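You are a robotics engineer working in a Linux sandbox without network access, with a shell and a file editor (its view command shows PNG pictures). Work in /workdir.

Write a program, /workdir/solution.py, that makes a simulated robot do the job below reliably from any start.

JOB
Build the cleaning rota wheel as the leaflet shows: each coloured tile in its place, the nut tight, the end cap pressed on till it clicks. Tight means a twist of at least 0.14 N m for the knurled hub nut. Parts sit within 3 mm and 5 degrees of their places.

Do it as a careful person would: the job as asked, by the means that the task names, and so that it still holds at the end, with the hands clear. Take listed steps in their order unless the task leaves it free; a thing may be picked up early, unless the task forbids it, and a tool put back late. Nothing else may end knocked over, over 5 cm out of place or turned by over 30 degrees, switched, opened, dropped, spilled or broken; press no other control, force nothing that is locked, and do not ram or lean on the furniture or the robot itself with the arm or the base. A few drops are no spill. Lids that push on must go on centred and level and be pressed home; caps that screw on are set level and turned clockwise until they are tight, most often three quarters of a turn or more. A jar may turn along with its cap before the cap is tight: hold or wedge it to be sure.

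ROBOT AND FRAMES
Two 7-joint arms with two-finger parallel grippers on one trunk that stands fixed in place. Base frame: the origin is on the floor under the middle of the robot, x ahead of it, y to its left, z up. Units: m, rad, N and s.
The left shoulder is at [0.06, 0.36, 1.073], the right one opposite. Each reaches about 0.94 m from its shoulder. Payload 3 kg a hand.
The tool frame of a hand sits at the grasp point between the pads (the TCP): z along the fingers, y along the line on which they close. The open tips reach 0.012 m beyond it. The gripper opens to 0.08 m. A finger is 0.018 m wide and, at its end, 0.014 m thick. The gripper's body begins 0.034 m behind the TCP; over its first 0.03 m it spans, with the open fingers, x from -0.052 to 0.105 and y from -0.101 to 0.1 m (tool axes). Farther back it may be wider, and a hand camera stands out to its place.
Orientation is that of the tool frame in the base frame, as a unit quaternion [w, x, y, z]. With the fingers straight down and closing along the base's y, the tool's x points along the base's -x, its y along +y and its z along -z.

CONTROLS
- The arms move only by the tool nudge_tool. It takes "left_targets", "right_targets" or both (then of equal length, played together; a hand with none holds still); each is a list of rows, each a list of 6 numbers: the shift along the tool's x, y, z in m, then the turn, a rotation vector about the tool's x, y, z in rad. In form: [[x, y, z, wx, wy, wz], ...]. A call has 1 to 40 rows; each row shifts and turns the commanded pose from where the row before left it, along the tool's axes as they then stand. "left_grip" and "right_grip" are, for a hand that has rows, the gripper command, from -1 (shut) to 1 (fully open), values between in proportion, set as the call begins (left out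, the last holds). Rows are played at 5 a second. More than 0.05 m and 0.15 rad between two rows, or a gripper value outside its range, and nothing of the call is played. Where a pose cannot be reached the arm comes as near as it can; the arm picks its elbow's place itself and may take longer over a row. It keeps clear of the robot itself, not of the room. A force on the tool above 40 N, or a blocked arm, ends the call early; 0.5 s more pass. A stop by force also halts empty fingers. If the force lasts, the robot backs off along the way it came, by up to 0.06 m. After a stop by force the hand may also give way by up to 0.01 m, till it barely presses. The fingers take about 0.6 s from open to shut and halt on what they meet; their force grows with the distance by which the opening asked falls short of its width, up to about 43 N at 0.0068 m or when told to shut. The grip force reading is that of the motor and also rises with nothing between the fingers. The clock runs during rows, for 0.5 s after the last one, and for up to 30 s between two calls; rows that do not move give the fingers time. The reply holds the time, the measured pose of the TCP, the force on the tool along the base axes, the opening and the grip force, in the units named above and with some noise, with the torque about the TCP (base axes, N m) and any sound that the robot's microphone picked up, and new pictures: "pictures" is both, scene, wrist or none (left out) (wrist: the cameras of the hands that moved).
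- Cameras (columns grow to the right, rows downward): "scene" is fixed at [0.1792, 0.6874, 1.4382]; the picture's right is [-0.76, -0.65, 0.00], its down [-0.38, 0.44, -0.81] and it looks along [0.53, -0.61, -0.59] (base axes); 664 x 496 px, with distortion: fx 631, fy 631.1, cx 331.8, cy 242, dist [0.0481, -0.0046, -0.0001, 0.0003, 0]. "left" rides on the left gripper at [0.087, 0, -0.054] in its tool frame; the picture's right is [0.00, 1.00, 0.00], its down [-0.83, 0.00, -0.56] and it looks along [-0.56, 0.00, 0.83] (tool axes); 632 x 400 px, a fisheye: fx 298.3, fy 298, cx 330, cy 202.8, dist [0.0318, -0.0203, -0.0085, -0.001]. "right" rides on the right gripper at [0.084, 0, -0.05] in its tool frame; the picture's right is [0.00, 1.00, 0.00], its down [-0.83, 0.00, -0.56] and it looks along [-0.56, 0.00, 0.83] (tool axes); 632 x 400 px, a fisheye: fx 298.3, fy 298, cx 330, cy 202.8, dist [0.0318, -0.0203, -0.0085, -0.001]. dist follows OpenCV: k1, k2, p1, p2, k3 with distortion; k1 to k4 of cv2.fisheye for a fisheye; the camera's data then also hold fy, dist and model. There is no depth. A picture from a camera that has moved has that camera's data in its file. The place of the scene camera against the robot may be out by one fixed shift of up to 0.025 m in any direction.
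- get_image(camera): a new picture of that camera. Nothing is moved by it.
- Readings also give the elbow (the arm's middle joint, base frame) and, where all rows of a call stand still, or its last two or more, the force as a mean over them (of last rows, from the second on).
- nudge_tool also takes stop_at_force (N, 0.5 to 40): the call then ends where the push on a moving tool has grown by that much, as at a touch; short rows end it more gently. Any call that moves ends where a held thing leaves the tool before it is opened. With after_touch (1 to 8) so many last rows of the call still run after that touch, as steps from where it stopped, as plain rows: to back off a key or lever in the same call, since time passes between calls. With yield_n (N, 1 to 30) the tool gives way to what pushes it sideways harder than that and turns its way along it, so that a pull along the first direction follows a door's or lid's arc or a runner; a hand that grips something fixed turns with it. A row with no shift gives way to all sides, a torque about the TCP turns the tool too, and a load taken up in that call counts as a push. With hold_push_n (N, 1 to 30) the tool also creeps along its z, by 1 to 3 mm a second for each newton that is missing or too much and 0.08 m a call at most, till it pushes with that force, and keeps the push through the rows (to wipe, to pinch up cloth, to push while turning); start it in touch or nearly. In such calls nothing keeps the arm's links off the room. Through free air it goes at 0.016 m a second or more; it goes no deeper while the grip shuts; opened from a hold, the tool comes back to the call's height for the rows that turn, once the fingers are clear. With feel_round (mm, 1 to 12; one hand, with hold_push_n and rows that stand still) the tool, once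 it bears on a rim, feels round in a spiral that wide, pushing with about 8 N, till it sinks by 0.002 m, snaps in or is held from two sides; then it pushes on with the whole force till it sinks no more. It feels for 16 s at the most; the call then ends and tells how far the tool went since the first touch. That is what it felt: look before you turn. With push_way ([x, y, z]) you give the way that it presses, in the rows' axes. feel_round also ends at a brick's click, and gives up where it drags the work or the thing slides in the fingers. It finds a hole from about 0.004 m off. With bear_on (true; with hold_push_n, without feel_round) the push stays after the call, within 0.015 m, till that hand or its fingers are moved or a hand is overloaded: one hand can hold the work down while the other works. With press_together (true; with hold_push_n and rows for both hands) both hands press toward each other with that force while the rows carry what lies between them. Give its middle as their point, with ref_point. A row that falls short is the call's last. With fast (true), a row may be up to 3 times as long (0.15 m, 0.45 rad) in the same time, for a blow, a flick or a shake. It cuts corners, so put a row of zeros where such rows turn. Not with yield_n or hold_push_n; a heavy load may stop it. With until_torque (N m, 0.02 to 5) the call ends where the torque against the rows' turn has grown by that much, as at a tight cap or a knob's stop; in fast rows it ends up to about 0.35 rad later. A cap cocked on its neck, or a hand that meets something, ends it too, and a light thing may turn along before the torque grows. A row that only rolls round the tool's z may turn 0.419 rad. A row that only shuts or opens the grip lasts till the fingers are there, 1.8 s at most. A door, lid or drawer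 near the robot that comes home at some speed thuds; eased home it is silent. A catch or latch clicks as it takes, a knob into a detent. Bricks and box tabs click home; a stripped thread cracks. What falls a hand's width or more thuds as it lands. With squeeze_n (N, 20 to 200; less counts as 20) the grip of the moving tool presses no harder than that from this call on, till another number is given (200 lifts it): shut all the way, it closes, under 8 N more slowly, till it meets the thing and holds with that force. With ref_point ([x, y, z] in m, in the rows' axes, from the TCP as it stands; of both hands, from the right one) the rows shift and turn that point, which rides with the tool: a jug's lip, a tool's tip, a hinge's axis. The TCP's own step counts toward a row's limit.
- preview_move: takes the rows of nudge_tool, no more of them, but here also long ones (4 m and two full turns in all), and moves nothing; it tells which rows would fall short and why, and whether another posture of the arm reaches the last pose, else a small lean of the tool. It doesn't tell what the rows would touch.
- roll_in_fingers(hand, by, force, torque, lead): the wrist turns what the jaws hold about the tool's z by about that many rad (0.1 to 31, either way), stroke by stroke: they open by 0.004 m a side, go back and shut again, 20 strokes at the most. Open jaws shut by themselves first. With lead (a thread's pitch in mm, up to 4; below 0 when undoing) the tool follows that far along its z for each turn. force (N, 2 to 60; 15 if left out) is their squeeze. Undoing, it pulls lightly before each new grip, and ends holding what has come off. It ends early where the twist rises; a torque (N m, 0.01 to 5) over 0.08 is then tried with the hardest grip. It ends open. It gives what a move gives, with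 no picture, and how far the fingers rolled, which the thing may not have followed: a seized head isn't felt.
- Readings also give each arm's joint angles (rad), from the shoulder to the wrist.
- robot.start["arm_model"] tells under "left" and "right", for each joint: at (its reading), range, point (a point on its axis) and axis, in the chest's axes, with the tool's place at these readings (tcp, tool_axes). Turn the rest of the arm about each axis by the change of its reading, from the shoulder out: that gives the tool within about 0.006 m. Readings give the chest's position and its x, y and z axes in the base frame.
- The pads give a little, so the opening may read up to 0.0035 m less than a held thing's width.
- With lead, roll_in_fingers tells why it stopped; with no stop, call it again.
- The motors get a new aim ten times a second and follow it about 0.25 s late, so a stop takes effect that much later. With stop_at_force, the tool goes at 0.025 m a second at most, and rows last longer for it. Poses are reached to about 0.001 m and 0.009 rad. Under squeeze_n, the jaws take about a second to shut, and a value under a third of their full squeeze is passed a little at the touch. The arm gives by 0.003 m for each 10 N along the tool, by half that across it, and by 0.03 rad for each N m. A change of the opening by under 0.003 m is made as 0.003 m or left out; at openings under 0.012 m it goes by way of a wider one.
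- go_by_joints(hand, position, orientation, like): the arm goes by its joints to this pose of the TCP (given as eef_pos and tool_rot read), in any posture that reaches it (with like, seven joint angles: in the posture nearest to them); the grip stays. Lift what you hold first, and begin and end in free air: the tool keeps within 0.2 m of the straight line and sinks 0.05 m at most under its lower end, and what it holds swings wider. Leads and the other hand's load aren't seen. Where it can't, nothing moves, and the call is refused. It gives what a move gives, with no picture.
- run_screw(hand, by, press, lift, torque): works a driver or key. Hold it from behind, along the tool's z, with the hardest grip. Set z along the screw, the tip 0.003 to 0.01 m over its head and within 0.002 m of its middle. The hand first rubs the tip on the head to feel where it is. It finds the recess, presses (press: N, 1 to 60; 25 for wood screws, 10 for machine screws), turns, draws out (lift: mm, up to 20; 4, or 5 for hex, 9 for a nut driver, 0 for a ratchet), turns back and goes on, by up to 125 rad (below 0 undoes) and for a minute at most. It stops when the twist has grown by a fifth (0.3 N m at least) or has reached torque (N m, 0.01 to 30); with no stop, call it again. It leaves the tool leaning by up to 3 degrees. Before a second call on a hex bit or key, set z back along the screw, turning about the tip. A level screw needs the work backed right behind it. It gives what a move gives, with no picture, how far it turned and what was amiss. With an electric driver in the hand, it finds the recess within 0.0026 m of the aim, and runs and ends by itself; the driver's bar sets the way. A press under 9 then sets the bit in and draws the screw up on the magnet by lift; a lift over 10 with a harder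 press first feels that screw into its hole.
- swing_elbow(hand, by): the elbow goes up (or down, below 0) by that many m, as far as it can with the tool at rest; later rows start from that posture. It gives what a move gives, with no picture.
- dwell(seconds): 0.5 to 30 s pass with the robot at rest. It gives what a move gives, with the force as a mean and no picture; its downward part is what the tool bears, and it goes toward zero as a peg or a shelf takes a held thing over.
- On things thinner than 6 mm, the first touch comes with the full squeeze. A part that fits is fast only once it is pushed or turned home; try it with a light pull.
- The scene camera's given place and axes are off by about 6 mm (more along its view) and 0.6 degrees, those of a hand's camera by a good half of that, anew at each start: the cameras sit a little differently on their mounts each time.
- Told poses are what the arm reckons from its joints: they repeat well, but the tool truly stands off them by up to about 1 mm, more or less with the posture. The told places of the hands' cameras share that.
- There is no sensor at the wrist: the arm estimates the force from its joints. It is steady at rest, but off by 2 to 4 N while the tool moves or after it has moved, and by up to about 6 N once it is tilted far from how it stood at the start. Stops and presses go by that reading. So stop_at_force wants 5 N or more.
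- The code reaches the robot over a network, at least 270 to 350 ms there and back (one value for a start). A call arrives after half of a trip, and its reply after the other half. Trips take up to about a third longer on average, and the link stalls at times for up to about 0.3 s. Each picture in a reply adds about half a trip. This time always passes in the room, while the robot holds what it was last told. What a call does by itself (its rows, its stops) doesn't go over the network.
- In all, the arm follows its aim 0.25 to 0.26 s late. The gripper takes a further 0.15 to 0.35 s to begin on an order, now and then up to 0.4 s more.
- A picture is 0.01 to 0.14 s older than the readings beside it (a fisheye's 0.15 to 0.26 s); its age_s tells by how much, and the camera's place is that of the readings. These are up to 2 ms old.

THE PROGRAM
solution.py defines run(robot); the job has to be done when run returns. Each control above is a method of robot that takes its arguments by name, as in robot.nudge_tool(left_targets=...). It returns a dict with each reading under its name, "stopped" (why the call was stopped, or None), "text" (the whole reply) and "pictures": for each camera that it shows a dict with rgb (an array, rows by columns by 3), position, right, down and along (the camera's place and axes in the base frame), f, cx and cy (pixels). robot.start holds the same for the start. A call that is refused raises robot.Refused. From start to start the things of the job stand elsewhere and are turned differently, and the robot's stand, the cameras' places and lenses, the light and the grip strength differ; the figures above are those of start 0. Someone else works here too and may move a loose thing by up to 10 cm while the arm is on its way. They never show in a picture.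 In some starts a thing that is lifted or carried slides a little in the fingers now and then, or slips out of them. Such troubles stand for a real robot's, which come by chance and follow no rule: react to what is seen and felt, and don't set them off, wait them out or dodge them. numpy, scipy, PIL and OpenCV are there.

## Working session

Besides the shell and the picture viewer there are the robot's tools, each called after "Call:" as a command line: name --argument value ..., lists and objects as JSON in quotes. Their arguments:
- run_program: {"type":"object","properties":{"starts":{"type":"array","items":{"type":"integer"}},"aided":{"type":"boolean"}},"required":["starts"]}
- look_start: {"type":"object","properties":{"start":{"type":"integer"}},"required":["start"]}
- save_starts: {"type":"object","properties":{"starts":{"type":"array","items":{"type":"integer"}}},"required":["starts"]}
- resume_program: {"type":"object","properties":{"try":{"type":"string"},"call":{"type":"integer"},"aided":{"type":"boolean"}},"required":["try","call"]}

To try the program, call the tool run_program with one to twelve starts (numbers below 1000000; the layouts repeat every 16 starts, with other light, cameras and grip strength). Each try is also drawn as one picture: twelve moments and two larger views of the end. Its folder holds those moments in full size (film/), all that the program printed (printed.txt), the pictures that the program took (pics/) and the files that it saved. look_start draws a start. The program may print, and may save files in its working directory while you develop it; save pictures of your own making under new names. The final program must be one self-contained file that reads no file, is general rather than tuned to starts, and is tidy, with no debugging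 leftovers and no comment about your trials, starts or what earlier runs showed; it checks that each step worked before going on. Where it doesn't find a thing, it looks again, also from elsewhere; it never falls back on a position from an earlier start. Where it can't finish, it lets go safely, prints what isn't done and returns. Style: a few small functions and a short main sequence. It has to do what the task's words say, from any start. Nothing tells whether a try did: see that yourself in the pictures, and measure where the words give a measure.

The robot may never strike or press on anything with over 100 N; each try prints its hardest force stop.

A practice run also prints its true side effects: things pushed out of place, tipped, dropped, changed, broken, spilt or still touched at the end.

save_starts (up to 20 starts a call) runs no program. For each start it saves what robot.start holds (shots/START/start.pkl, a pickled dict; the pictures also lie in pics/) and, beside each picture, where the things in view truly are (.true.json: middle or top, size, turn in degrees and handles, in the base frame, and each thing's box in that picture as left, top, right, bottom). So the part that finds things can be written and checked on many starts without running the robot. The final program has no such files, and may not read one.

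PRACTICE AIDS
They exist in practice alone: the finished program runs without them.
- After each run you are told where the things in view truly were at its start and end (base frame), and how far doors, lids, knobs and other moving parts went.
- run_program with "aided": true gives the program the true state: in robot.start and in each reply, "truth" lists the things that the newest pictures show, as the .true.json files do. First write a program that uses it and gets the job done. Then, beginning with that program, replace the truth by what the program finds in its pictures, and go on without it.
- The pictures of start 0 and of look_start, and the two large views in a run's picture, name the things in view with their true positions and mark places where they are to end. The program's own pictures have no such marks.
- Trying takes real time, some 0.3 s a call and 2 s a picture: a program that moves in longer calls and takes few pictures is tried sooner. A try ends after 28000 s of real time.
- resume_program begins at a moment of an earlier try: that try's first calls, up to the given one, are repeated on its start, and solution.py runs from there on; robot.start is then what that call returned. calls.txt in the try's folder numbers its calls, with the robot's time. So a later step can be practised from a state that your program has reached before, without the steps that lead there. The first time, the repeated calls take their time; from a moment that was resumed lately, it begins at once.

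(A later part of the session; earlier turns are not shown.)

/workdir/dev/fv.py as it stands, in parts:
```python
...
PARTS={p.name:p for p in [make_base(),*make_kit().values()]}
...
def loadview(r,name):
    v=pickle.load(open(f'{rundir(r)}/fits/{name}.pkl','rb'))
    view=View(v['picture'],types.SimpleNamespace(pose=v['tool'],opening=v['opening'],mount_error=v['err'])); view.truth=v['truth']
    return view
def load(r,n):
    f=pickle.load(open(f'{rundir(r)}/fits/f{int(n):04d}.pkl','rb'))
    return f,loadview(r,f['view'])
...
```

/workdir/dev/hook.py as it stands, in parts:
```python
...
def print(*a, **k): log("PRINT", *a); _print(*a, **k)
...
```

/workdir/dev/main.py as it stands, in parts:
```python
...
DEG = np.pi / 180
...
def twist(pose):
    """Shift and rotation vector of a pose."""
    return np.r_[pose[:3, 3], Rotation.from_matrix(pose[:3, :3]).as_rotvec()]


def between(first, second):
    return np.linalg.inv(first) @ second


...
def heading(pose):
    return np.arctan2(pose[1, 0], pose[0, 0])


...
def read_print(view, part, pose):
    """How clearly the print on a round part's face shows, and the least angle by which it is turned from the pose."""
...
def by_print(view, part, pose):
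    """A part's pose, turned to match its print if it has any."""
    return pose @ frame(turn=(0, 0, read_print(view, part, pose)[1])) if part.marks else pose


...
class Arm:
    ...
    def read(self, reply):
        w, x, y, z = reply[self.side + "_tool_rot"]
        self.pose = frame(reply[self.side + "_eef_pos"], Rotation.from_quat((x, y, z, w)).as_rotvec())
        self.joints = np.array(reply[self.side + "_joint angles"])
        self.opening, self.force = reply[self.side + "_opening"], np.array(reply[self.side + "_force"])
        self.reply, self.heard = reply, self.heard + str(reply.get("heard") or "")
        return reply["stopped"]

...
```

```bash
cd /workdir; cat > dev/t_disc2.py <<'EOF'
import sys; args=sys.argv[1:]; sys.argv=sys.argv[:1]; __name__='x'
exec(open('/workdir/dev/fv.py').read())
for name,key,mod in ('week disc','week',90),('room number wheel','room',60):
  part=PARTS[name]; print(name)
  for d in args:
    st=int(d.split('start')[-1]); r=d.split('/')[-1][:3]+':'+str(st)
    T={}
    for fn in glob.glob(f'/workdir/shots/{st%16}/pics/*.true.json'):
        for t in json.load(open(fn))['things']: T[t['name']]=t
    t=[v for k,v in T.items() if key in k][0]
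    fs=[pickle.load(open(fn,'rb')) for fn in sorted(glob.glob(d+'/fits/f*.pkl'))]
    held=[i for i,f in enumerate(fs) if f['name']==name and f['about'] is not None]
    pick=max(i for i,f in enumerate(fs[:held[0]]) if f['name']==name)
    f=fs[pick]; p=by_print(loadview(r,f['view']),part,f['pose'])
    e=(heading(p)/DEG-t['yaw']-90+mod/2)%mod-mod/2
    row=f"{st} pick err {e:5.1f} (moved {np.linalg.norm(p[:2,3]-t['centre'][:2])*1e3:.0f})"
    for i in held[-2:]:
        f=fs[i]; a,ang=read_print(loadview(r,f['view']),part,f['pose']); ch=twist(between(f['start'],f['pose']))
        row+=f" | hand {ang/DEG:5.1f}({a:.2f}) sh {f['share']:.2f} slid {np.linalg.norm(ch[:3])*1e3:.1f}"
    put=[f for f in fs[held[-1]:] if f['name']==name and f['about'] is None][0]
    b=[f for f in fs[held[-1]:] if f['name']=='base' and f['view']==put['view']][0]
    a,ang=read_print(loadview(r,put['view']),part,put['pose'])
    row+=f" | put {(ang+heading(put['pose'])-heading(b['pose']))/DEG:5.1f}({a:.2f})"
    print(row)
EOF
python3 dev/t_disc2.py runs/027_* runs/028_*
```

```text
week disc
23 pick err   0.2 (moved 1) | hand   0.6(0.07) sh 0.98 slid 2.4 | put  -0.8(0.08)
24 pick err  -0.2 (moved 1) | hand   0.8(0.07) sh 0.93 slid 0.6 | put   0.2(0.09)
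25 pick err  -0.1 (moved 1) | hand   0.8(0.07) sh 0.95 slid 0.8 | put  -0.3(0.09)
26 pick err  -0.0 (moved 0) | hand   0.8(0.06) sh 1.00 slid 0.8 | put   1.6(0.08)
27 pick err   0.1 (moved 2) | hand   0.4(0.08) sh 0.95 slid 0.3 | put  -0.5(0.10)
28 pick err  -0.0 (moved 0) | hand   0.1(0.07) sh 0.95 slid 0.6 | hand   0.2(0.07) sh 0.98 slid 0.6 | put  -0.5(0.08)
29 pick err   0.2 (moved 1) | hand   0.2(0.06) sh 1.00 slid 0.9 | put  -0.5(0.07)
30 pick err   0.5 (moved 0) | hand   1.4(0.07) sh 0.98 slid 0.7 | put  -0.6(0.09)
31 pick err   0.1 (moved 1) | hand   0.9(0.08) sh 0.98 slid 0.9 | put   0.4(0.08)
32 pick err  -0.7 (moved 1) | hand   0.8(0.07) sh 0.98 slid 0.4 | put  -0.3(0.09)
33 pick err  -0.2 (moved 1) | hand   0.3(0.06) sh 0.98 slid 1.0 | put   0.1(0.07)
34 pick err   0.5 (moved 2) | hand   0.3(0.07) sh 0.95 slid 0.6 | put   0.0(0.09)
35 pick err   0.1 (moved 0) | hand   1.3(0.07) sh 0.95 slid 0.8 | put  -0.6(0.09)
36 pick err   0.5 (moved 0) | hand   1.3(0.08) sh 0.95 slid 0.3 | put  -0.7(0.10)
37 pick err   0.1 (moved 0) | hand   0.9(0.07) sh 0.93 slid 0.5 | hand   0.9(0.07) sh 1.00 slid 0.4 | put  -0.5(0.09)
38 pick err   0.0 (moved 2) | hand  -0.1(0.06) sh 0.95 slid 0.8 | put  -1.1(0.07)
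39 pick err   0.1 (moved 1) | hand   1.6(0.08) sh 0.98 slid 0.5 | put   0.2(0.09)
40 pick err  -0.2 (moved 1) | hand  -3.2(0.07) sh 0.84 slid 5.6 | put  -3.6(0.09)
41 pick err  -0.3 (moved 1) | hand   0.8(0.07) sh 0.98 slid 0.6 | put  -1.1(0.09)
42 pick err   0.1 (moved 1) | hand  -0.0(0.07) sh 1.00 slid 0.4 | hand  -0.0(0.07) sh 0.93 slid 0.7 | put  -0.0(0.08)
43 pick err   0.5 (moved 1) | hand  -0.2(0.08) sh 0.90 slid 0.6 | put  -0.1(0.09)
44 pick err  -0.4 (moved 1) | hand  -0.1(0.07) sh 1.00 slid 0.8 | put   1.0(0.08)
45 pick err   0.2 (moved 1) | hand   5.0(0.07) sh 0.88 slid 1.1 | put   3.5(0.08)
46 pick err   0.6 (moved 1) | hand   0.8(0.06) sh 0.95 slid 0.4 | put  -0.4(0.08)
room number wheel
23 pick err  -0.0 (moved 2) | hand  -0.1(0.01) sh 0.99 slid 0.4 | put   1.6(0.02)
24 pick err  -0.4 (moved 1) | hand   2.1(0.01) sh 0.95 slid 0.6 | put   0.2(0.01)
25 pick err  -0.4 (moved 2) | hand   1.3(0.01) sh 1.00 slid 0.5 | put   0.4(0.01)
26 pick err   0.0 (moved 2) | hand  -1.8(0.01) sh 0.99 slid 0.5 | put   0.2(0.01)
27 pick err  -0.7 (moved 1) | hand   1.3(0.01) sh 0.98 slid 1.4 | put  -1.5(0.01)
28 pick err   0.4 (moved 1) | hand   0.5(0.01) sh 0.95 slid 0.8 | put  17.8(0.00)
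29 pick err  -0.0 (moved 2) | hand   2.0(0.01) sh 1.00 slid 0.4 | put  -0.1(0.01)
30 pick err  -0.1 (moved 2) | hand   0.1(0.01) sh 0.95 slid 1.6 | hand   0.2(0.01) sh 0.96 slid 2.0 | put   0.1(0.01)
31 pick err   0.4 (moved 0) | hand   1.8(0.01) sh 0.99 slid 0.9 | put   1.3(0.01)
32 pick err  -1.4 (moved 41) | hand   1.4(0.01) sh 0.98 slid 1.1 | put   0.2(0.01)
33 pick err   0.3 (moved 2) | hand   1.6(0.01) sh 0.94 slid 0.1 | put  -0.3(0.01)
34 pick err  -0.4 (moved 1) | hand   3.5(0.01) sh 0.97 slid 1.3 | put   3.3(0.01)
35 pick err   0.2 (moved 1) | hand   0.2(0.01) sh 0.94 slid 0.6 | hand  -0.6(0.01) sh 0.94 slid 0.5 | put   5.5(0.01)
36 pick err  -0.0 (moved 2) | hand  -0.5(0.01) sh 0.91 slid 0.6 | put   1.0(0.01)
37 pick err   1.1 (moved 1) | hand  -0.8(0.01) sh 0.97 slid 0.7 | put  -0.6(0.01)
38 pick err  -0.4 (moved 0) | hand  -0.7(0.01) sh 0.99 slid 0.8 | put   0.6(0.01)
39 pick err   0.0 (moved 1) | hand   0.2(0.01) sh 0.94 slid 1.2 | put  -1.0(0.02)
40 pick err  -0.4 (moved 2) | hand   2.3(0.01) sh 0.96 slid 1.0 | hand   2.5(0.01) sh 0.99 slid 0.5 | put   0.3(0.01)
41 pick err  -0.4 (moved 0) | hand   0.2(0.01) sh 0.99 slid 1.5 | put   0.1(0.01)
42 pick err   0.1 (moved 1) | hand  -2.1(0.01) sh 0.99 slid 1.6 | put   0.3(0.01)
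43 pick err  -0.4 (moved 1) | hand  -1.0(0.00) sh 0.97 slid 0.8 | put  -7.2(0.01)
44 pick err   0.3 (moved 1) | hand   0.1(0.01) sh 0.93 slid 0.6 | put   0.1(0.01)
45 pick err   0.1 (moved 1) | hand   1.6(0.01) sh 0.96 slid 0.3 | put   2.1(0.01)
46 pick err   0.1 (moved 0) | hand   0.5(0.01) sh 0.89 slid 0.6 | put   1.6(0.01)
```

```bash
cd /workdir; grep -v "^\[[0-9]*\]   \. go_by" runs/028_start39/log.txt | awk -F'[][]' '$2>=46 && $2<=212' | grep -v "fit#.*share=0\.[0-3]" | cut -c1-190 | grep -v "^\[\(5[7-9]\|6[0-9]\|7[0-9]\|8[01]\)\]" | head -230; grep "< calibrate" runs/028_start39/log.txt
```

```text
[47]   fit#35 purple tile share=0.98 at [ 579.92 -200.07  739.98] h=172.1 tilt=0.0 change [-3.44 -2.7  -0.02] r[-0.01  0.01  4.09]
[47] < survey {'blue': [687.0, -194.0], 'yellow': [592.0, 325.0], 'red': [767.0, 328.0], 'purple': [580.0, -200.0], 'green': [686.0, 304.0], 'orange': [784.0, -184.0], 'spacer': [861.0, -143
[47] > mount blue tile
[47] > best_plan blue tile
[47] < best_plan right take [ 0.68 -0.18  0.76] aim -78->38 lean 30->30 roll 0 back 0.016 open 0.060 lift 0.04 seating True goal [ 0.77 -0.02] cost 0.9 q [ 0.8   0.6  -0.47  1.74 -0.31  0.97
[49]   . nudge r 5  t=103.3 [0.6833, -0.1781, 0.8125] F [-0.1, -1.5, 3.6] op 0.08  
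[50]   . nudge r 1 {'right_grip': 0.505} t=104.8 [0.6838, -0.1779, 0.8121] F [-0.4, -3.0, 3.2] op 0.06  
[51]   fit#36 blue tile share=0.86 at [ 686.84 -192.32  740.25] h=-167.8 tilt=0.0 change [ 0.12 -1.45  0.22] r[-0.02  0.01 -0.31]
[52]   . nudge r 2  t=107.5 [0.683, -0.1766, 0.7854] F [-1.6, 0.1, 0.8] op 0.06  
[53]   . nudge r 5 {'stop_at_force': 9} t=109.4 [0.6839, -0.1771, 0.7618] F [0.2, -1.5, 2.5] op 0.06  
[54]   . nudge r 1 {'right_grip': -1.0} t=111.1 [0.6839, -0.177, 0.7619] F [0.3, -1.5, 2.4] op 0.0  
[54] > put_back
[55]   . nudge r 1 {'right_grip': 0.33} t=112.7 [0.6839, -0.177, 0.7619] F [0.3, -1.4, 2.4] op 0.053  
[56]   . nudge r 2  t=113.9 [0.6835, -0.1772, 0.807] F [-0.1, -1.4, -0.2] op 0.053  
[56] < put_back <class 'NoneType'> cpu 0.0
[56] PRINT the fingers missed the blue tile; looking again
[56] > survey blue tile
[82] > free_pose blue tile
[82] < free_pose middle [ 719.59 -244.61  750.12] tilt 2 toward 47 h -169 TRUE [] match 0.82 views 5 cpu 1.3
[82]   fit#59 blue tile share=0.98 at [ 720.34 -243.72  740.71] h=-168.7 tilt=0.2 change [ 0.32 -1.69  0.68] r[ 0.18  0.   -0.39]
[82]   fit#60 blue tile share=0.96 at [ 720.41 -244.81  739.36] h=-168.6 tilt=0.6 change [ 0.47 -0.61 -0.67] r[ 0.45  0.36 -0.32]
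[82]   fit#61 blue tile share=0.98 at [ 720.2  -244.03  739.78] h=-168.7 tilt=1.4 change [ 0.52 -1.42 -0.25] r[ 1.09 -0.88 -0.38]
[82]   fit#62 blue tile share=0.97 at [ 719.86 -243.86  740.76] h=-168.6 tilt=1.8 change [ 0.82 -1.65  0.73] r[-0.96 -1.58 -0.33]
[82]   fit#63 blue tile share=1.00 at [ 720.44 -240.75  736.49] h=-168.8 tilt=1.5 change [-0.38 -4.58 -3.54] r[-1.27  0.87 -0.53]
[82]   fit#64 blue tile share=0.98 at [ 720.21 -243.72  740.89] h=-168.7 tilt=0.2 change [-0.78 -0.74 -1.23] r[ 0.19  0.02 -0.17]
[82]   fit#65 blue tile share=0.94 at [ 720.42 -244.51  739.74] h=-168.6 tilt=0.6 change [-0.83  0.08 -2.38] r[ 0.4   0.39 -0.12]
[82]   fit#66 blue tile share=0.98 at [ 720.19 -244.02  739.77] h=-168.7 tilt=1.4 change [-0.71 -0.45 -2.35] r[ 1.13 -0.89 -0.19]
[82]   fit#67 blue tile share=0.97 at [ 719.86 -243.87  740.9 ] h=-168.6 tilt=1.8 change [-0.41 -0.67 -1.22] r[-0.93 -1.5  -0.13]
[82]   fit#68 blue tile share=1.00 at [ 720.48 -240.84  736.61] h=-168.9 tilt=1.6 change [-1.63 -3.51 -5.5 ] r[-1.19  1.03 -0.34]
[82]   fit#69 blue tile share=0.98 at [ 720.31 -243.73  740.75] h=-168.8 tilt=0.5 change [-1.11 -0.88 -1.33] r[-0.57  1.43 -0.32]
[82]   fit#70 blue tile share=0.92 at [ 720.37 -244.65  739.57] h=-168.6 tilt=0.5 change [-1.01  0.01 -2.53] r[-0.56  1.53 -0.14]
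[82]   fit#71 blue tile share=0.98 at [ 720.03 -244.08  739.64] h=-168.7 tilt=2.0 change [-0.79 -0.62 -2.46] r[ 0.26 -0.17 -0.19]
[82]   fit#72 blue tile share=0.97 at [ 719.83 -243.9   740.78] h=-168.6 tilt=1.9 change [-0.6  -0.81 -1.31] r[-1.69 -0.33 -0.14]
[82]   fit#73 blue tile share=1.00 at [ 720.39 -241.06  736.92] h=-168.8 tilt=1.2 change [-1.81 -3.55 -5.1 ] r[-2.08  2.02 -0.31]
[82] < examine middle [ 720.28 -243.81  748.  ] tilt 2 toward -115 h -169 TRUE [] cpu 1.8
[82] < survey {'blue': [720.0, -244.0], 'yellow': [598.0, 317.0], 'red': [768.0, 328.0], 'purple': [580.0, -200.0], 'green': [686.0, 304.0], 'orange': [784.0, -184.0], 'spacer': [861.0, -143
[82] > mount blue tile
[82] > best_plan blue tile
[82] < best_plan right take [ 0.72 -0.23  0.76] aim -79->38 lean 30->30 roll -0 back 0.016 open 0.051 lift 0.04 seating True goal [ 0.77 -0.02] cost 4.2 q [ 0.7   0.64 -0.46  1.68 -0.3   0.9
[83]   . nudge r 1  t=179.2 [0.7203, -0.308, 0.9298] F [1.2, -0.2, 0.0] op 0.053  
[85]   . nudge r 5  t=183.3 [0.7171, -0.2278, 0.813] F [-1.6, -1.0, 1.9] op 0.053  
[86]   . nudge r 1 {'right_grip': 0.28} t=184.4 [0.7169, -0.2279, 0.8131] F [-1.3, -1.1, 1.5] op 0.053  
[87]   fit#74 blue tile share=0.89 at [ 720.33 -243.48  740.11] h=-168.8 tilt=1.5 change [ 0.01 -0.15  0.1 ] r[0.   0.02 0.08]
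[88]   . nudge r 2  t=186.9 [0.7176, -0.2274, 0.7844] F [-1.8, -2.2, 1.2] op 0.053  
[89]   . nudge r 5 {'stop_at_force': 9} t=188.8 [0.717, -0.2283, 0.763] F [-1.2, -0.3, 0.7] op 0.053  
[90]   . nudge r 1 {'right_grip': -1.0} t=190.8 [0.7169, -0.2281, 0.7627] F [-1.1, -0.3, 0.6] op 0.0432  
[91]   . nudge r 30  t=197.6 [0.7604, -0.0329, 0.8071] F [-0.1, -2.3, -0.5] op 0.0432  
[91] > insert
[92]   fit#75 blue tile share=0.92 at [772.29 -23.25 785.12] h=-52.1 tilt=0.8 change [-0.56 -0.59  0.32] r[ 1.06 -0.38  0.02] held [ 1.98 -0.56 26.86]
[92]   fit#76 base share=0.92 at [721.86  43.02 739.95] h=7.7 tilt=0.1 change [-0.96  1.06  0.18] r[ 0.06  0.14 -0.19]
[93]   . nudge r 3 {'stop_at_force': 10} t=200.7 [0.7608, -0.0312, 0.7862] F [-2.6, -0.2, -0.6] op 0.0432  
[94]   . nudge r 1 {'stop_at_force': 10} t=201.8 [0.7607, -0.0313, 0.7838] F [-1.6, 0.3, -1.1] op 0.0432  
[95]   . nudge r 4 {'stop_at_force': 6} t=203.5 [0.7596, -0.0314, 0.7768] F [-2.2, 0.6, -0.2] op 0.0432  
[95] < insert <class 'numpy.ndarray'> cpu 0.0
[96]   . nudge r 1 {'right_grip': 0.33} t=204.9 [0.7596, -0.0316, 0.7765] F [-2.1, 0.6, -0.9] op 0.0532  
[97]   . nudge r 2  t=206.2 [0.7589, -0.0319, 0.8206] F [-2.3, -0.4, -2.3] op 0.0532  
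[98]   fit#77 base share=0.88 at [721.64  42.86 740.  ] h=7.8 tilt=0.1 change [-0.24 -0.12  0.04] r[-0.02  0.04  0.04]
[98]   fit#78 blue tile share=0.88 at [771.87 -22.42 753.96] h=-52.3 tilt=1.6 change [ 0.12 -0.33 -0.07] r[-1.   -1.09 -0.08]
[98] in_place blue tile True [ 0.12 -0.33 -0.07] r[-1.   -1.09 -0.08]
[98] < mount checkpoint 98 cpu 1.0
[98] > mount yellow tile
[98] > best_plan yellow tile
[98] < best_plan left take [0.6  0.32 0.76] aim 125->180 lean 15->15 roll 0 back 0.000 open 0.060 lift 0.04 seating False goal [0.75 0.46] cost 2.4 q [ 0.2   0.28 -0.07  2.11 -0.21  0.94 -0.
[99]   . nudge r 5  t=210.4 [0.759, -0.0322, 0.9297] F [-1.8, -0.3, -1.8] op 0.0532  
[102]   . nudge l 5  t=219.5 [0.5978, 0.3183, 0.8113] F [-0.5, -1.6, 0.2] op 0.08  
[103]   . nudge l 1 {'left_grip': 0.505} t=220.9 [0.5976, 0.3183, 0.8112] F [-0.3, -1.3, -0.3] op 0.06  
[104]   fit#79 yellow tile share=0.59 at [597.52 317.28 740.05] h=-144.9 tilt=0.0 change [ 0.19 -0.17  0.05] r[ 0.   -0.    0.25]
[105]   . nudge l 2  t=223.4 [0.5978, 0.3168, 0.7839] F [-0.4, 0.1, 1.7] op 0.06  
[106]   . nudge l 5 {'stop_at_force': 9} t=225.3 [0.5974, 0.3175, 0.7603] F [0.0, -1.4, 1.4] op 0.06  
[107]   . nudge l 1 {'left_grip': -1.0} t=227.2 [0.5974, 0.3174, 0.7604] F [0.1, -0.9, 0.3] op 0.0432  
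[108]   . nudge l 15  t=231.1 [0.752, 0.4604, 0.7904] F [-0.1, -1.5, 0.8] op 0.0432  
[109]   . nudge l 6 {'stop_at_force': 7} t=233.1 [0.7513, 0.4602, 0.7615] F [-0.5, -0.9, 1.1] op 0.0432  
[110]   . nudge l 1 {'left_grip': 0.33} t=234.6 [0.7512, 0.4602, 0.7617] F [-0.6, -0.9, 1.4] op 0.0532  
[111]   . nudge l 2  t=236.0 [0.7515, 0.4601, 0.8057] F [1.0, -0.4, -1.0] op 0.0532  
[112]   fit#80 yellow tile share=0.59 at [752.4  459.52 740.11] h=-90.2 tilt=0.0 change [0.48 0.52 0.11] r[-0.01  0.   -0.18]
[112] < mount checkpoint 112 cpu 1.2
[112] > mount yellow tile
[112] > best_plan yellow tile
[112] < best_plan left take [0.74 0.46 0.76] aim -0->-22 lean 30->30 roll -0 back 0.016 open 0.060 lift 0.04 seating True goal [ 0.69 -0.03] cost 0.2 q [-0.4   0.49  0.25  2.06 -0.09  0.1  -
[113]   . nudge l 5  t=239.1 [0.7517, 0.4595, 0.9302] F [-0.3, -0.3, -0.5] op 0.0532  
[115]   . nudge l 5  t=246.1 [0.7362, 0.4594, 0.8131] F [-0.1, -0.9, 0.7] op 0.0532  
[116]   . nudge l 1 {'left_grip': 0.505} t=247.5 [0.7361, 0.4594, 0.8129] F [0.5, -1.7, 0.9] op 0.0602  
[117]   fit#81 yellow tile share=0.56 at [753.84 459.09 740.21] h=-90.1 tilt=0.0 change [0.43 1.44 0.1 ] r[-0.01  0.    0.06]
[118]   . nudge l 2  t=250.1 [0.7376, 0.4593, 0.7844] F [-0.1, -2.7, -0.2] op 0.0602  
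[119]   . nudge l 5 {'stop_at_force': 9} t=251.9 [0.7384, 0.4592, 0.7628] F [0.6, -1.9, 0.8] op 0.0602  
[120]   . nudge l 1 {'left_grip': -1.0} t=254.0 [0.7384, 0.4594, 0.763] F [0.4, -2.0, 0.8] op 0.0432  
[121]   . nudge l 28  t=260.4 [0.6749, -0.0272, 0.8037] F [0.5, -1.2, 0.0] op 0.0432  
[121] > insert
[122]   fit#82 yellow tile share=0.66 at [688.88 -34.18 780.63] h=-111.8 tilt=0.8 change [ 1.3   0.07 -0.45] r[ 0.83 -0.12  0.48] held [ 1.81  1.3  27.89]
[122]   fit#83 base share=0.81 at [722.78  42.07 740.14] h=7.9 tilt=0.1 change [ 1.01 -0.94  0.14] r[ 0.01 -0.07  0.16]
[123]   . nudge l 2 {'stop_at_force': 10} t=263.3 [0.6781, -0.0272, 0.787] F [0.2, -1.6, 1.1] op 0.0432  
[124]   . nudge l 5 {'stop_at_force': 6} t=265.2 [0.6793, -0.0278, 0.7806] F [-1.1, -1.5, 6.1] op 0.0432  
[125]   . nudge l 2  t=266.4 [0.6785, -0.0276, 0.8014] F [0.2, -2.1, -0.3] op 0.0432  
[126]   fit#84 yellow tile share=0.62 at [689.68 -33.18 777.65] h=-112.0 tilt=1.2 change [ 1.29 -2.68 -0.91] r[-0.06 -0.41  0.55] held [-0.81  1.29 26.91]
[126]   fit#85 base share=0.86 at [722.54  41.94 739.98] h=7.9 tilt=0.1 change [-0.25 -0.1  -0.16] r[ 0.   -0.01  0.01]
[127]   . nudge l 2 {'stop_at_force': 10} t=269.1 [0.6802, -0.0282, 0.7875] F [-0.3, -0.4, 0.1] op 0.0432  
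[128]   . nudge l 5 {'stop_at_force': 6} t=271.3 [0.6802, -0.0283, 0.7804] F [-0.3, -2.3, 1.1] op 0.0432  stopped in row 5 (left hand): the force on the tool changed by as much as was asked;
[129]   . nudge l 2  t=272.6 [0.6796, -0.0277, 0.8051] F [0.0, -3.1, -1.8] op 0.0432  
[130]   fit#86 yellow tile share=0.63 at [691.83 -34.23 780.94] h=-112.3 tilt=1.6 change [ 1.34 -1.96 -1.77] r[-1.96 -0.36  0.22] held [-0.61  1.34 28.01]
[130]   fit#87 base share=0.86 at [722.64  42.04 739.9 ] h=8.0 tilt=0.1 change [ 0.11  0.09 -0.08] r[0.01 0.01 0.  ]
[131]   . nudge l 2 {'stop_at_force': 10} t=275.4 [0.6788, -0.0286, 0.7869] F [-0.6, -1.3, -0.5] op 0.0432  
[132]   . nudge l 1 {'stop_at_force': 10} t=276.5 [0.6789, -0.0286, 0.7872] F [-0.5, -1.2, -0.5] op 0.0432  
[133]   . nudge l 5 {'stop_at_force': 6} t=278.4 [0.6797, -0.0287, 0.781] F [-0.4, -0.6, 4.7] op 0.0432  
[134]   . nudge l 2  t=279.7 [0.6795, -0.0281, 0.8027] F [-1.0, -1.6, -1.5] op 0.0432  
[135]   fit#88 yellow tile share=0.52 at [691.93 -34.77 777.71] h=-111.1 tilt=2.9 change [ 1.3  -2.39 -2.53] r[ 0.58 -0.5   0.99] held [-1.37  1.3  28.46]
[135]   fit#89 base share=0.87 at [722.64  42.01 739.81] h=8.0 tilt=0.0 change [-0.   -0.03 -0.09] r[0.02 0.   0.  ]
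[136]   . nudge l 2 {'stop_at_force': 10} t=282.4 [0.6811, -0.0273, 0.788] F [0.0, -0.6, 0.4] op 0.0432  
[137]   . nudge l 5 {'stop_at_force': 6} t=284.2 [0.6807, -0.0279, 0.7807] F [-0.1, -3.0, 3.2] op 0.0432  
[137] < insert <class 'numpy.ndarray'> cpu 0.2
[138]   . nudge l 1 {'left_grip': 0.33} t=285.7 [0.6809, -0.0263, 0.7796] F [0.3, -1.7, 0.5] op 0.0532  
[139]   . nudge l 2  t=287.0 [0.6803, -0.0267, 0.8233] F [0.1, -1.7, -1.5] op 0.0532  
[140]   fit#90 base share=0.71 at [722.74  42.07 739.81] h=7.9 tilt=0.0 change [ 0.11  0.04 -0.  ] r[ 0.01  0.01 -0.01]
[140]   fit#91 yellow tile share=0.61 at [695.76 -35.74 757.03] h=-113.2 tilt=1.9 change [0.01 4.2  3.17] r[-1.8  -0.52 -1.19]
[140] in_place yellow tile False [0.01 4.2  3.17] r[-1.8  -0.52 -1.19]
[140] < mount checkpoint 140 cpu 0.4
[140] > mount yellow tile
[140] in_place yellow tile False [0.01 4.2  3.17] r[-1.8  -0.52 -1.19]
[140] > best_plan yellow tile
[140] < best_plan left take [ 0.68 -0.03  0.78] aim -23->-22 lean 30->30 roll 0 back 0.016 open 0.055 lift 0.04 seating True goal [ 0.69 -0.03] cost 2.9 q [ 0.6   0.56 -0.06  1.85 -0.22  0.2
[141]   . nudge l 5  t=290.2 [0.6808, -0.0271, 0.9307] F [0.9, -1.3, -1.6] op 0.0532  
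[143]   . nudge l 5  t=293.6 [0.6802, -0.0291, 0.8296] F [0.0, -1.3, 1.1] op 0.0532  
[144]   . nudge l 1 {'left_grip': 0.38} t=295.2 [0.6803, -0.0288, 0.8294] F [0.2, -1.0, 0.8] op 0.0563  
[145]   fit#92 yellow tile share=0.62 at [694.88 -35.42 756.96] h=-113.3 tilt=1.9 change [ 0.05 -0.92 -0.1 ] r[-0.   -0.   -0.06]
[146]   . nudge l 2  t=297.8 [0.6808, -0.0291, 0.8017] F [0.3, -1.3, -0.7] op 0.0563  
[147]   . nudge l 5 {'stop_at_force': 9} t=299.6 [0.6807, -0.0292, 0.7793] F [1.0, -1.7, 0.9] op 0.0563  
[148]   . nudge l 1 {'left_grip': -1.0} t=301.6 [0.6807, -0.0288, 0.7794] F [0.6, -1.6, 0.7] op 0.0432  
[149]   . nudge l 14  t=305.2 [0.6768, -0.0285, 0.8063] F [-0.2, -0.9, -1.7] op 0.0432  
[149] > insert
[150]   fit#93 yellow tile share=0.51 at [688.4  -34.94 783.38] h=-111.6 tilt=2.8 change [ 1.52 -2.4  -0.55] r[-0.56 -0.51  0.79] held [-0.06  1.52 26.44]
[150]   fit#94 base share=0.78 at [722.83  41.75 739.68] h=7.9 tilt=0.1 change [ 0.04 -0.33 -0.13] r[-0.03 -0.02 -0.02]
[151]   . nudge l 3 {'stop_at_force': 10} t=308.2 [0.6799, -0.0282, 0.7852] F [-0.5, -0.6, -0.5] op 0.0432  
[152]   . nudge l 1 {'stop_at_force': 10} t=309.2 [0.6786, -0.0278, 0.7839] F [-0.1, -1.6, 0.2] op 0.0432  
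[153]   . nudge l 1 {'stop_at_force': 10} t=310.3 [0.6797, -0.0282, 0.7849] F [-0.6, -2.3, -0.2] op 0.0432  
[154]   . nudge l 5 {'stop_at_force': 6} t=312.7 [0.6797, -0.0286, 0.7798] F [0.7, -1.9, 0.1] op 0.0432  stopped in row 5 (left hand): the force on the tool changed by as much as was asked; 
[155]   . nudge l 1  t=313.9 [0.6788, -0.028, 0.8034] F [-0.5, -1.1, -0.4] op 0.0432  
[156]   fit#95 yellow tile share=0.68 at [690.81 -33.83 781.02] h=-112.0 tilt=0.5 change [ 1.32 -3.4  -1.75] r[-0.98 -0.3   0.8 ] held [-1.55  1.33 26.93]
[156]   fit#96 base share=0.88 at [722.68  41.77 739.86] h=8.0 tilt=0.0 change [-0.14  0.04  0.18] r[ 0.02 -0.02  0.03]
[157]   . nudge l 2 {'stop_at_force': 10} t=316.7 [0.68, -0.0279, 0.7853] F [0.4, -2.1, 0.9] op 0.0432  
[158]   . nudge l 1 {'stop_at_force': 10} t=317.8 [0.6793, -0.0285, 0.7867] F [0.4, -1.4, -0.7] op 0.0432  
[159]   . nudge l 5 {'stop_at_force': 6} t=319.6 [0.6802, -0.0283, 0.7796] F [1.6, -2.3, 3.4] op 0.0432  
[159] < insert <class 'numpy.ndarray'> cpu 0.1
[160]   . nudge l 1 {'left_grip': 0.33} t=320.9 [0.6797, -0.0283, 0.7774] F [0.0, -1.2, 0.1] op 0.0532  
[161]   . nudge l 2  t=322.1 [0.6792, -0.0273, 0.8216] F [0.3, -1.8, -0.8] op 0.0532  
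[162]   fit#97 base share=0.79 at [722.57  41.89 739.81] h=8.0 tilt=0.0 change [-0.1   0.14 -0.04] r[0.06 0.   0.02]
[162]   fit#98 yellow tile share=0.74 at [690.44 -33.67 757.35] h=-111.8 tilt=3.4 change [-0.17 -1.44  3.58] r[-3.37 -0.55  0.18]
[162] in_place yellow tile False [-0.17 -1.44  3.58] r[-3.37 -0.55  0.18]
[162] < mount checkpoint 162 cpu 0.3
[162] > mount yellow tile
[162] in_place yellow tile False [-0.17 -1.44  3.58] r[-3.37 -0.55  0.18]
[162] > best_plan yellow tile
[162] < best_plan left take [ 0.68 -0.03  0.78] aim -22->-22 lean 30->30 roll -0 back 0.016 open 0.060 lift 0.04 seating True goal [ 0.69 -0.03] cost 0.1 q [ 0.63  0.54 -0.08  1.87 -0.24  0.
[163]   . nudge l 5  t=325.4 [0.6793, -0.0279, 0.9304] F [0.9, -2.1, -0.5] op 0.0532  
[165]   . nudge l 5  t=328.3 [0.6756, -0.028, 0.8295] F [1.1, -1.5, 1.2] op 0.0532  
[166]   . nudge l 1 {'left_grip': 0.505} t=329.8 [0.6754, -0.0278, 0.8297] F [1.1, -1.4, 1.1] op 0.0602  
[167]   fit#99 yellow tile share=0.68 at [690.99 -33.66 757.34] h=-112.0 tilt=3.4 change [-0.21  0.5   0.02] r[-0.   -0.01 -0.13]
[168]   . nudge l 2  t=332.4 [0.6757, -0.0274, 0.8018] F [0.4, -1.8, 1.0] op 0.0602  
[169]   . nudge l 5 {'stop_at_force': 9} t=334.2 [0.677, -0.0279, 0.779] F [0.0, -1.6, 0.5] op 0.0602  
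[170]   . nudge l 1 {'left_grip': -1.0} t=336.2 [0.6769, -0.0278, 0.7794] F [0.6, -1.5, -0.4] op 0.0432  
[171]   . nudge l 14  t=339.9 [0.6767, -0.0284, 0.8069] F [-0.1, -1.4, -1.6] op 0.0432  
[171] > insert
[172]   fit#100 yellow tile share=0.64 at [690.77 -35.28 784.65] h=-111.6 tilt=4.0 change [ 0.96  0.44 -0.1 ] r[-0.56 -0.15  0.35] held [ 2.5   0.96 27.05]
[172]   fit#101 base share=0.86 at [722.78  41.88 739.78] h=7.9 tilt=0.0 change [ 0.2  -0.04 -0.04] r[-0.08 -0.01 -0.02]
[173]   . nudge l 3 {'stop_at_force': 10} t=342.9 [0.6769, -0.0269, 0.7836] F [-0.2, -0.7, -1.7] op 0.0432  
[174]   . nudge l 1 {'stop_at_force': 10} t=344.0 [0.6751, -0.0273, 0.7837] F [1.3, -1.4, 0.0] op 0.0432  
[175]   . nudge l 1 {'stop_at_force': 10} t=345.1 [0.6765, -0.0276, 0.783] F [1.1, -0.9, -0.6] op 0.0432  
[176]   . nudge l 5 {'stop_at_force': 6} t=347.1 [0.6766, -0.0277, 0.7795] F [-0.3, -0.7, 1.3] op 0.0432  stopped in row 5 (left hand): the force on the tool changed by as much as was asked;
[177]   . nudge l 2  t=348.3 [0.6768, -0.0276, 0.8044] F [0.0, -1.6, -0.7] op 0.0432  
[178]   fit#102 yellow tile share=0.65 at [689.59 -33.96 781.01] h=-111.8 tilt=1.9 change [ 1.29 -2.34 -2.5 ] r[-2.   -0.07  0.46] held [-1.13  1.32 27.52]
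[178]   fit#103 base share=0.88 at [722.44  41.9  739.95] h=8.0 tilt=0.0 change [-0.33  0.07  0.18] r[0.02 0.   0.02]
[179]   . nudge l 2 {'stop_at_force': 10} t=351.2 [0.6776, -0.027, 0.7856] F [0.5, -1.6, 0.3] op 0.0432  
[180]   . nudge l 5 {'stop_at_force': 6} t=353.3 [0.678, -0.0275, 0.7794] F [-0.7, -1.3, -0.2] op 0.0432  stopped in row 5 (left hand): the force on the tool changed by as much as was asked;
[181]   . nudge l 1  t=354.6 [0.6775, -0.0276, 0.804] F [0.2, -2.2, -0.7] op 0.0432  
[182]   fit#104 yellow tile share=0.69 at [689.42 -33.11 780.85] h=-112.4 tilt=0.4 change [ 1.04 -4.28 -2.81] r[-2.25 -0.18  0.32] held [-2.92  1.06 26.71]
[182]   fit#105 base share=0.87 at [722.51  41.96 739.88] h=8.0 tilt=0.0 change [ 0.08  0.05 -0.07] r[-0.01  0.01 -0.01]
[183]   . nudge l 2 {'stop_at_force': 10} t=357.5 [0.6798, -0.0292, 0.7865] F [-0.3, -1.3, 0.2] op 0.0432  
[184]   . nudge l 5 {'stop_at_force': 6} t=359.7 [0.6802, -0.0292, 0.7793] F [0.9, 0.5, 1.3] op 0.0432  stopped in row 5 (left hand): the force on the tool changed by as much as was asked; t
[184] < insert <class 'numpy.ndarray'> cpu 0.1
[185]   . nudge l 1 {'left_grip': 0.33} t=361.1 [0.6794, -0.0304, 0.7794] F [-0.4, -0.7, 0.0] op 0.0532  
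[186]   . nudge l 2  t=362.4 [0.6797, -0.0292, 0.8236] F [-0.2, -1.5, -0.5] op 0.0532  
[187]   fit#106 base share=0.75 at [722.85  41.83 739.6 ] h=8.0 tilt=0.1 change [ 0.32 -0.17 -0.28] r[ 0.03 -0.06  0.02]
[187]   fit#107 yellow tile share=0.98 at [686.89 -32.82 757.69] h=-111.8 tilt=2.4 change [ 0.43 -5.32  4.12] r[-2.41  0.61  0.27]
[187] in_place yellow tile False [ 0.43 -5.32  4.12] r[-2.41  0.61  0.27]
[187] < mount checkpoint 187 cpu 0.4
[187] > mount yellow tile
[187] in_place yellow tile False [ 0.43 -5.32  4.12] r[-2.41  0.61  0.27]
[187] > best_plan yellow tile
[187] < best_plan left take [ 0.67 -0.03  0.78] aim -22->-22 lean 30->30 roll -0 back 0.016 open 0.060 lift 0.04 seating True goal [ 0.69 -0.03] cost 0.1 q [ 0.63  0.54 -0.09  1.89 -0.24  0.
[188]   . nudge l 5  t=365.6 [0.6795, -0.0298, 0.9308] F [0.4, -1.3, -0.8] op 0.0532  
[190]   . nudge l 5  t=368.7 [0.672, -0.027, 0.8305] F [-0.6, -0.9, 0.4] op 0.0532  
[191]   . nudge l 1 {'left_grip': 0.505} t=370.1 [0.6719, -0.0268, 0.8303] F [-0.4, -0.4, 0.5] op 0.0602  
[192]   fit#108 yellow tile share=0.99 at [686.68 -32.92 757.78] h=-111.7 tilt=2.5 change [ 0.18 -0.17  0.09] r[-0.02  0.01  0.04]
[193]   . nudge l 2  t=372.7 [0.6725, -0.026, 0.8022] F [-0.7, -1.1, 0.4] op 0.0602  
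[194]   . nudge l 5 {'stop_at_force': 9} t=374.5 [0.6714, -0.0276, 0.7798] F [0.2, -1.8, 0.3] op 0.0602  
[195]   . nudge l 1 {'left_grip': -1.0} t=376.6 [0.6715, -0.0271, 0.7798] F [0.4, -0.6, -0.5] op 0.0432  
[196]   . nudge l 14  t=380.4 [0.6766, -0.0289, 0.8062] F [-0.6, -1.1, 0.6] op 0.0432  
[196] > insert
[197]   fit#109 yellow tile share=0.88 at [691.36 -35.9  783.85] h=-111.6 tilt=3.4 change [ 1.03  0.07 -0.42] r[-0.97 -0.16  0.12] held [ 2.91  1.03 27.59]
[197]   fit#110 base share=0.83 at [722.16  40.58 740.06] h=8.1 tilt=0.0 change [-0.86 -1.15  0.46] r[-0.01  0.07  0.08]
[198]   . nudge l 3 {'stop_at_force': 10} t=383.4 [0.6765, -0.0278, 0.784] F [0.0, -2.1, -0.5] op 0.0432  
[199]   . nudge l 1 {'stop_at_force': 10} t=384.5 [0.6752, -0.0281, 0.7843] F [0.8, -1.3, -1.2] op 0.0432  
[200]   . nudge l 5 {'stop_at_force': 6} t=386.4 [0.6752, -0.0276, 0.7767] F [0.4, -0.6, 2.9] op 0.0432  
[200] < insert <class 'numpy.ndarray'> cpu 0.0
[201]   . nudge l 1 {'left_grip': 0.33} t=387.8 [0.6752, -0.0277, 0.7755] F [0.1, -1.3, 0.1] op 0.0532  
[202]   . nudge l 2  t=389.1 [0.676, -0.0273, 0.8207] F [-0.1, -1.9, 0.0] op 0.0532  
[203]   fit#111 base share=0.83 at [722.1   40.81 739.96] h=8.1 tilt=0.0 change [-0.02  0.24 -0.11] r[-0.02 -0.03  0.  ]
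[203]   fit#112 yellow tile share=0.96 at [690.9  -35.09 754.23] h=-111.5 tilt=0.9 change [-0.18 -0.58  0.23] r[-0.68  0.6   0.44]
[203] in_place yellow tile True [-0.18 -0.58  0.23] r[-0.68  0.6   0.44]
[203] < mount checkpoint 203 cpu 0.2
[203] > mount red tile
[203] > best_plan red tile
[203] < best_plan left take [0.76 0.34 0.76] aim -69->-82 lean 30->30 roll -0 back 0.016 open 0.060 lift 0.04 seating True goal [0.64 0.03] cost 0.3 q [ 0.1   0.61 -0.2   1.67  0.83  0.89  1
[204]   . nudge l 5  t=392.4 [0.6755, -0.0271, 0.9297] F [1.3, -1.9, -0.5] op 0.0532  
[206]   . nudge l 5  t=401.1 [0.7614, 0.3425, 0.8114] F [-0.9, -1.6, -0.9] op 0.0532  
[207]   . nudge l 1 {'left_grip': 0.505} t=402.5 [0.7615, 0.3424, 0.8124] F [-0.4, -1.6, -1.1] op 0.0602  
[208]   fit#113 red tile share=0.94 at [766.75 327.55 739.99] h=-159.6 tilt=0.0 change [ 0.89  0.01 -0.01] r[ 0.    0.01 -0.16]
[209]   . nudge l 2  t=405.0 [0.7619, 0.3428, 0.7836] F [-1.0, -1.2, 0.4] op 0.0602  
[210]   . nudge l 5 {'stop_at_force': 9} t=406.9 [0.7608, 0.3423, 0.7633] F [-0.4, -0.1, 1.1] op 0.0602  
[211]   . nudge l 1 {'left_grip': -1.0} t=408.8 [0.7605, 0.3422, 0.7633] F [-0.4, 0.1, 1.1] op 0.0432  
[212]   . nudge l 19  t=413.5 [0.6392, 0.0448, 0.8042] F [-1.5, 0.2, -1.5] op 0.0432  
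[212] > insert
[18] < calibrate [ 2.35 -1.56 -4.36] r[-0.12  0.42  0.16] base [721.96  42.84 740.  ] r[0.   0.   7.71] cpu 0.7
[41] < calibrate [ 1.98 -2.61 -1.19] r[0.01 0.21 0.19] base [722.86  42.02 739.76] r[0.   0.   7.93] cpu 0.7
```

```bash
cd /workdir; python3 dev/fv.py 28:39 81 82 91 107
```

```text
81 yellow tile was 0.56 now 0.56 [753.84 459.09 740.21] tilt 0.0
82 yellow tile was 0.66 now 0.66 [688.88 -34.18 780.63] tilt 0.8
91 yellow tile was 0.61 now 0.61 [695.76 -35.74 757.03] tilt 1.9
107 yellow tile was 0.98 now 0.98 [686.89 -32.82 757.69] tilt 2.4
```

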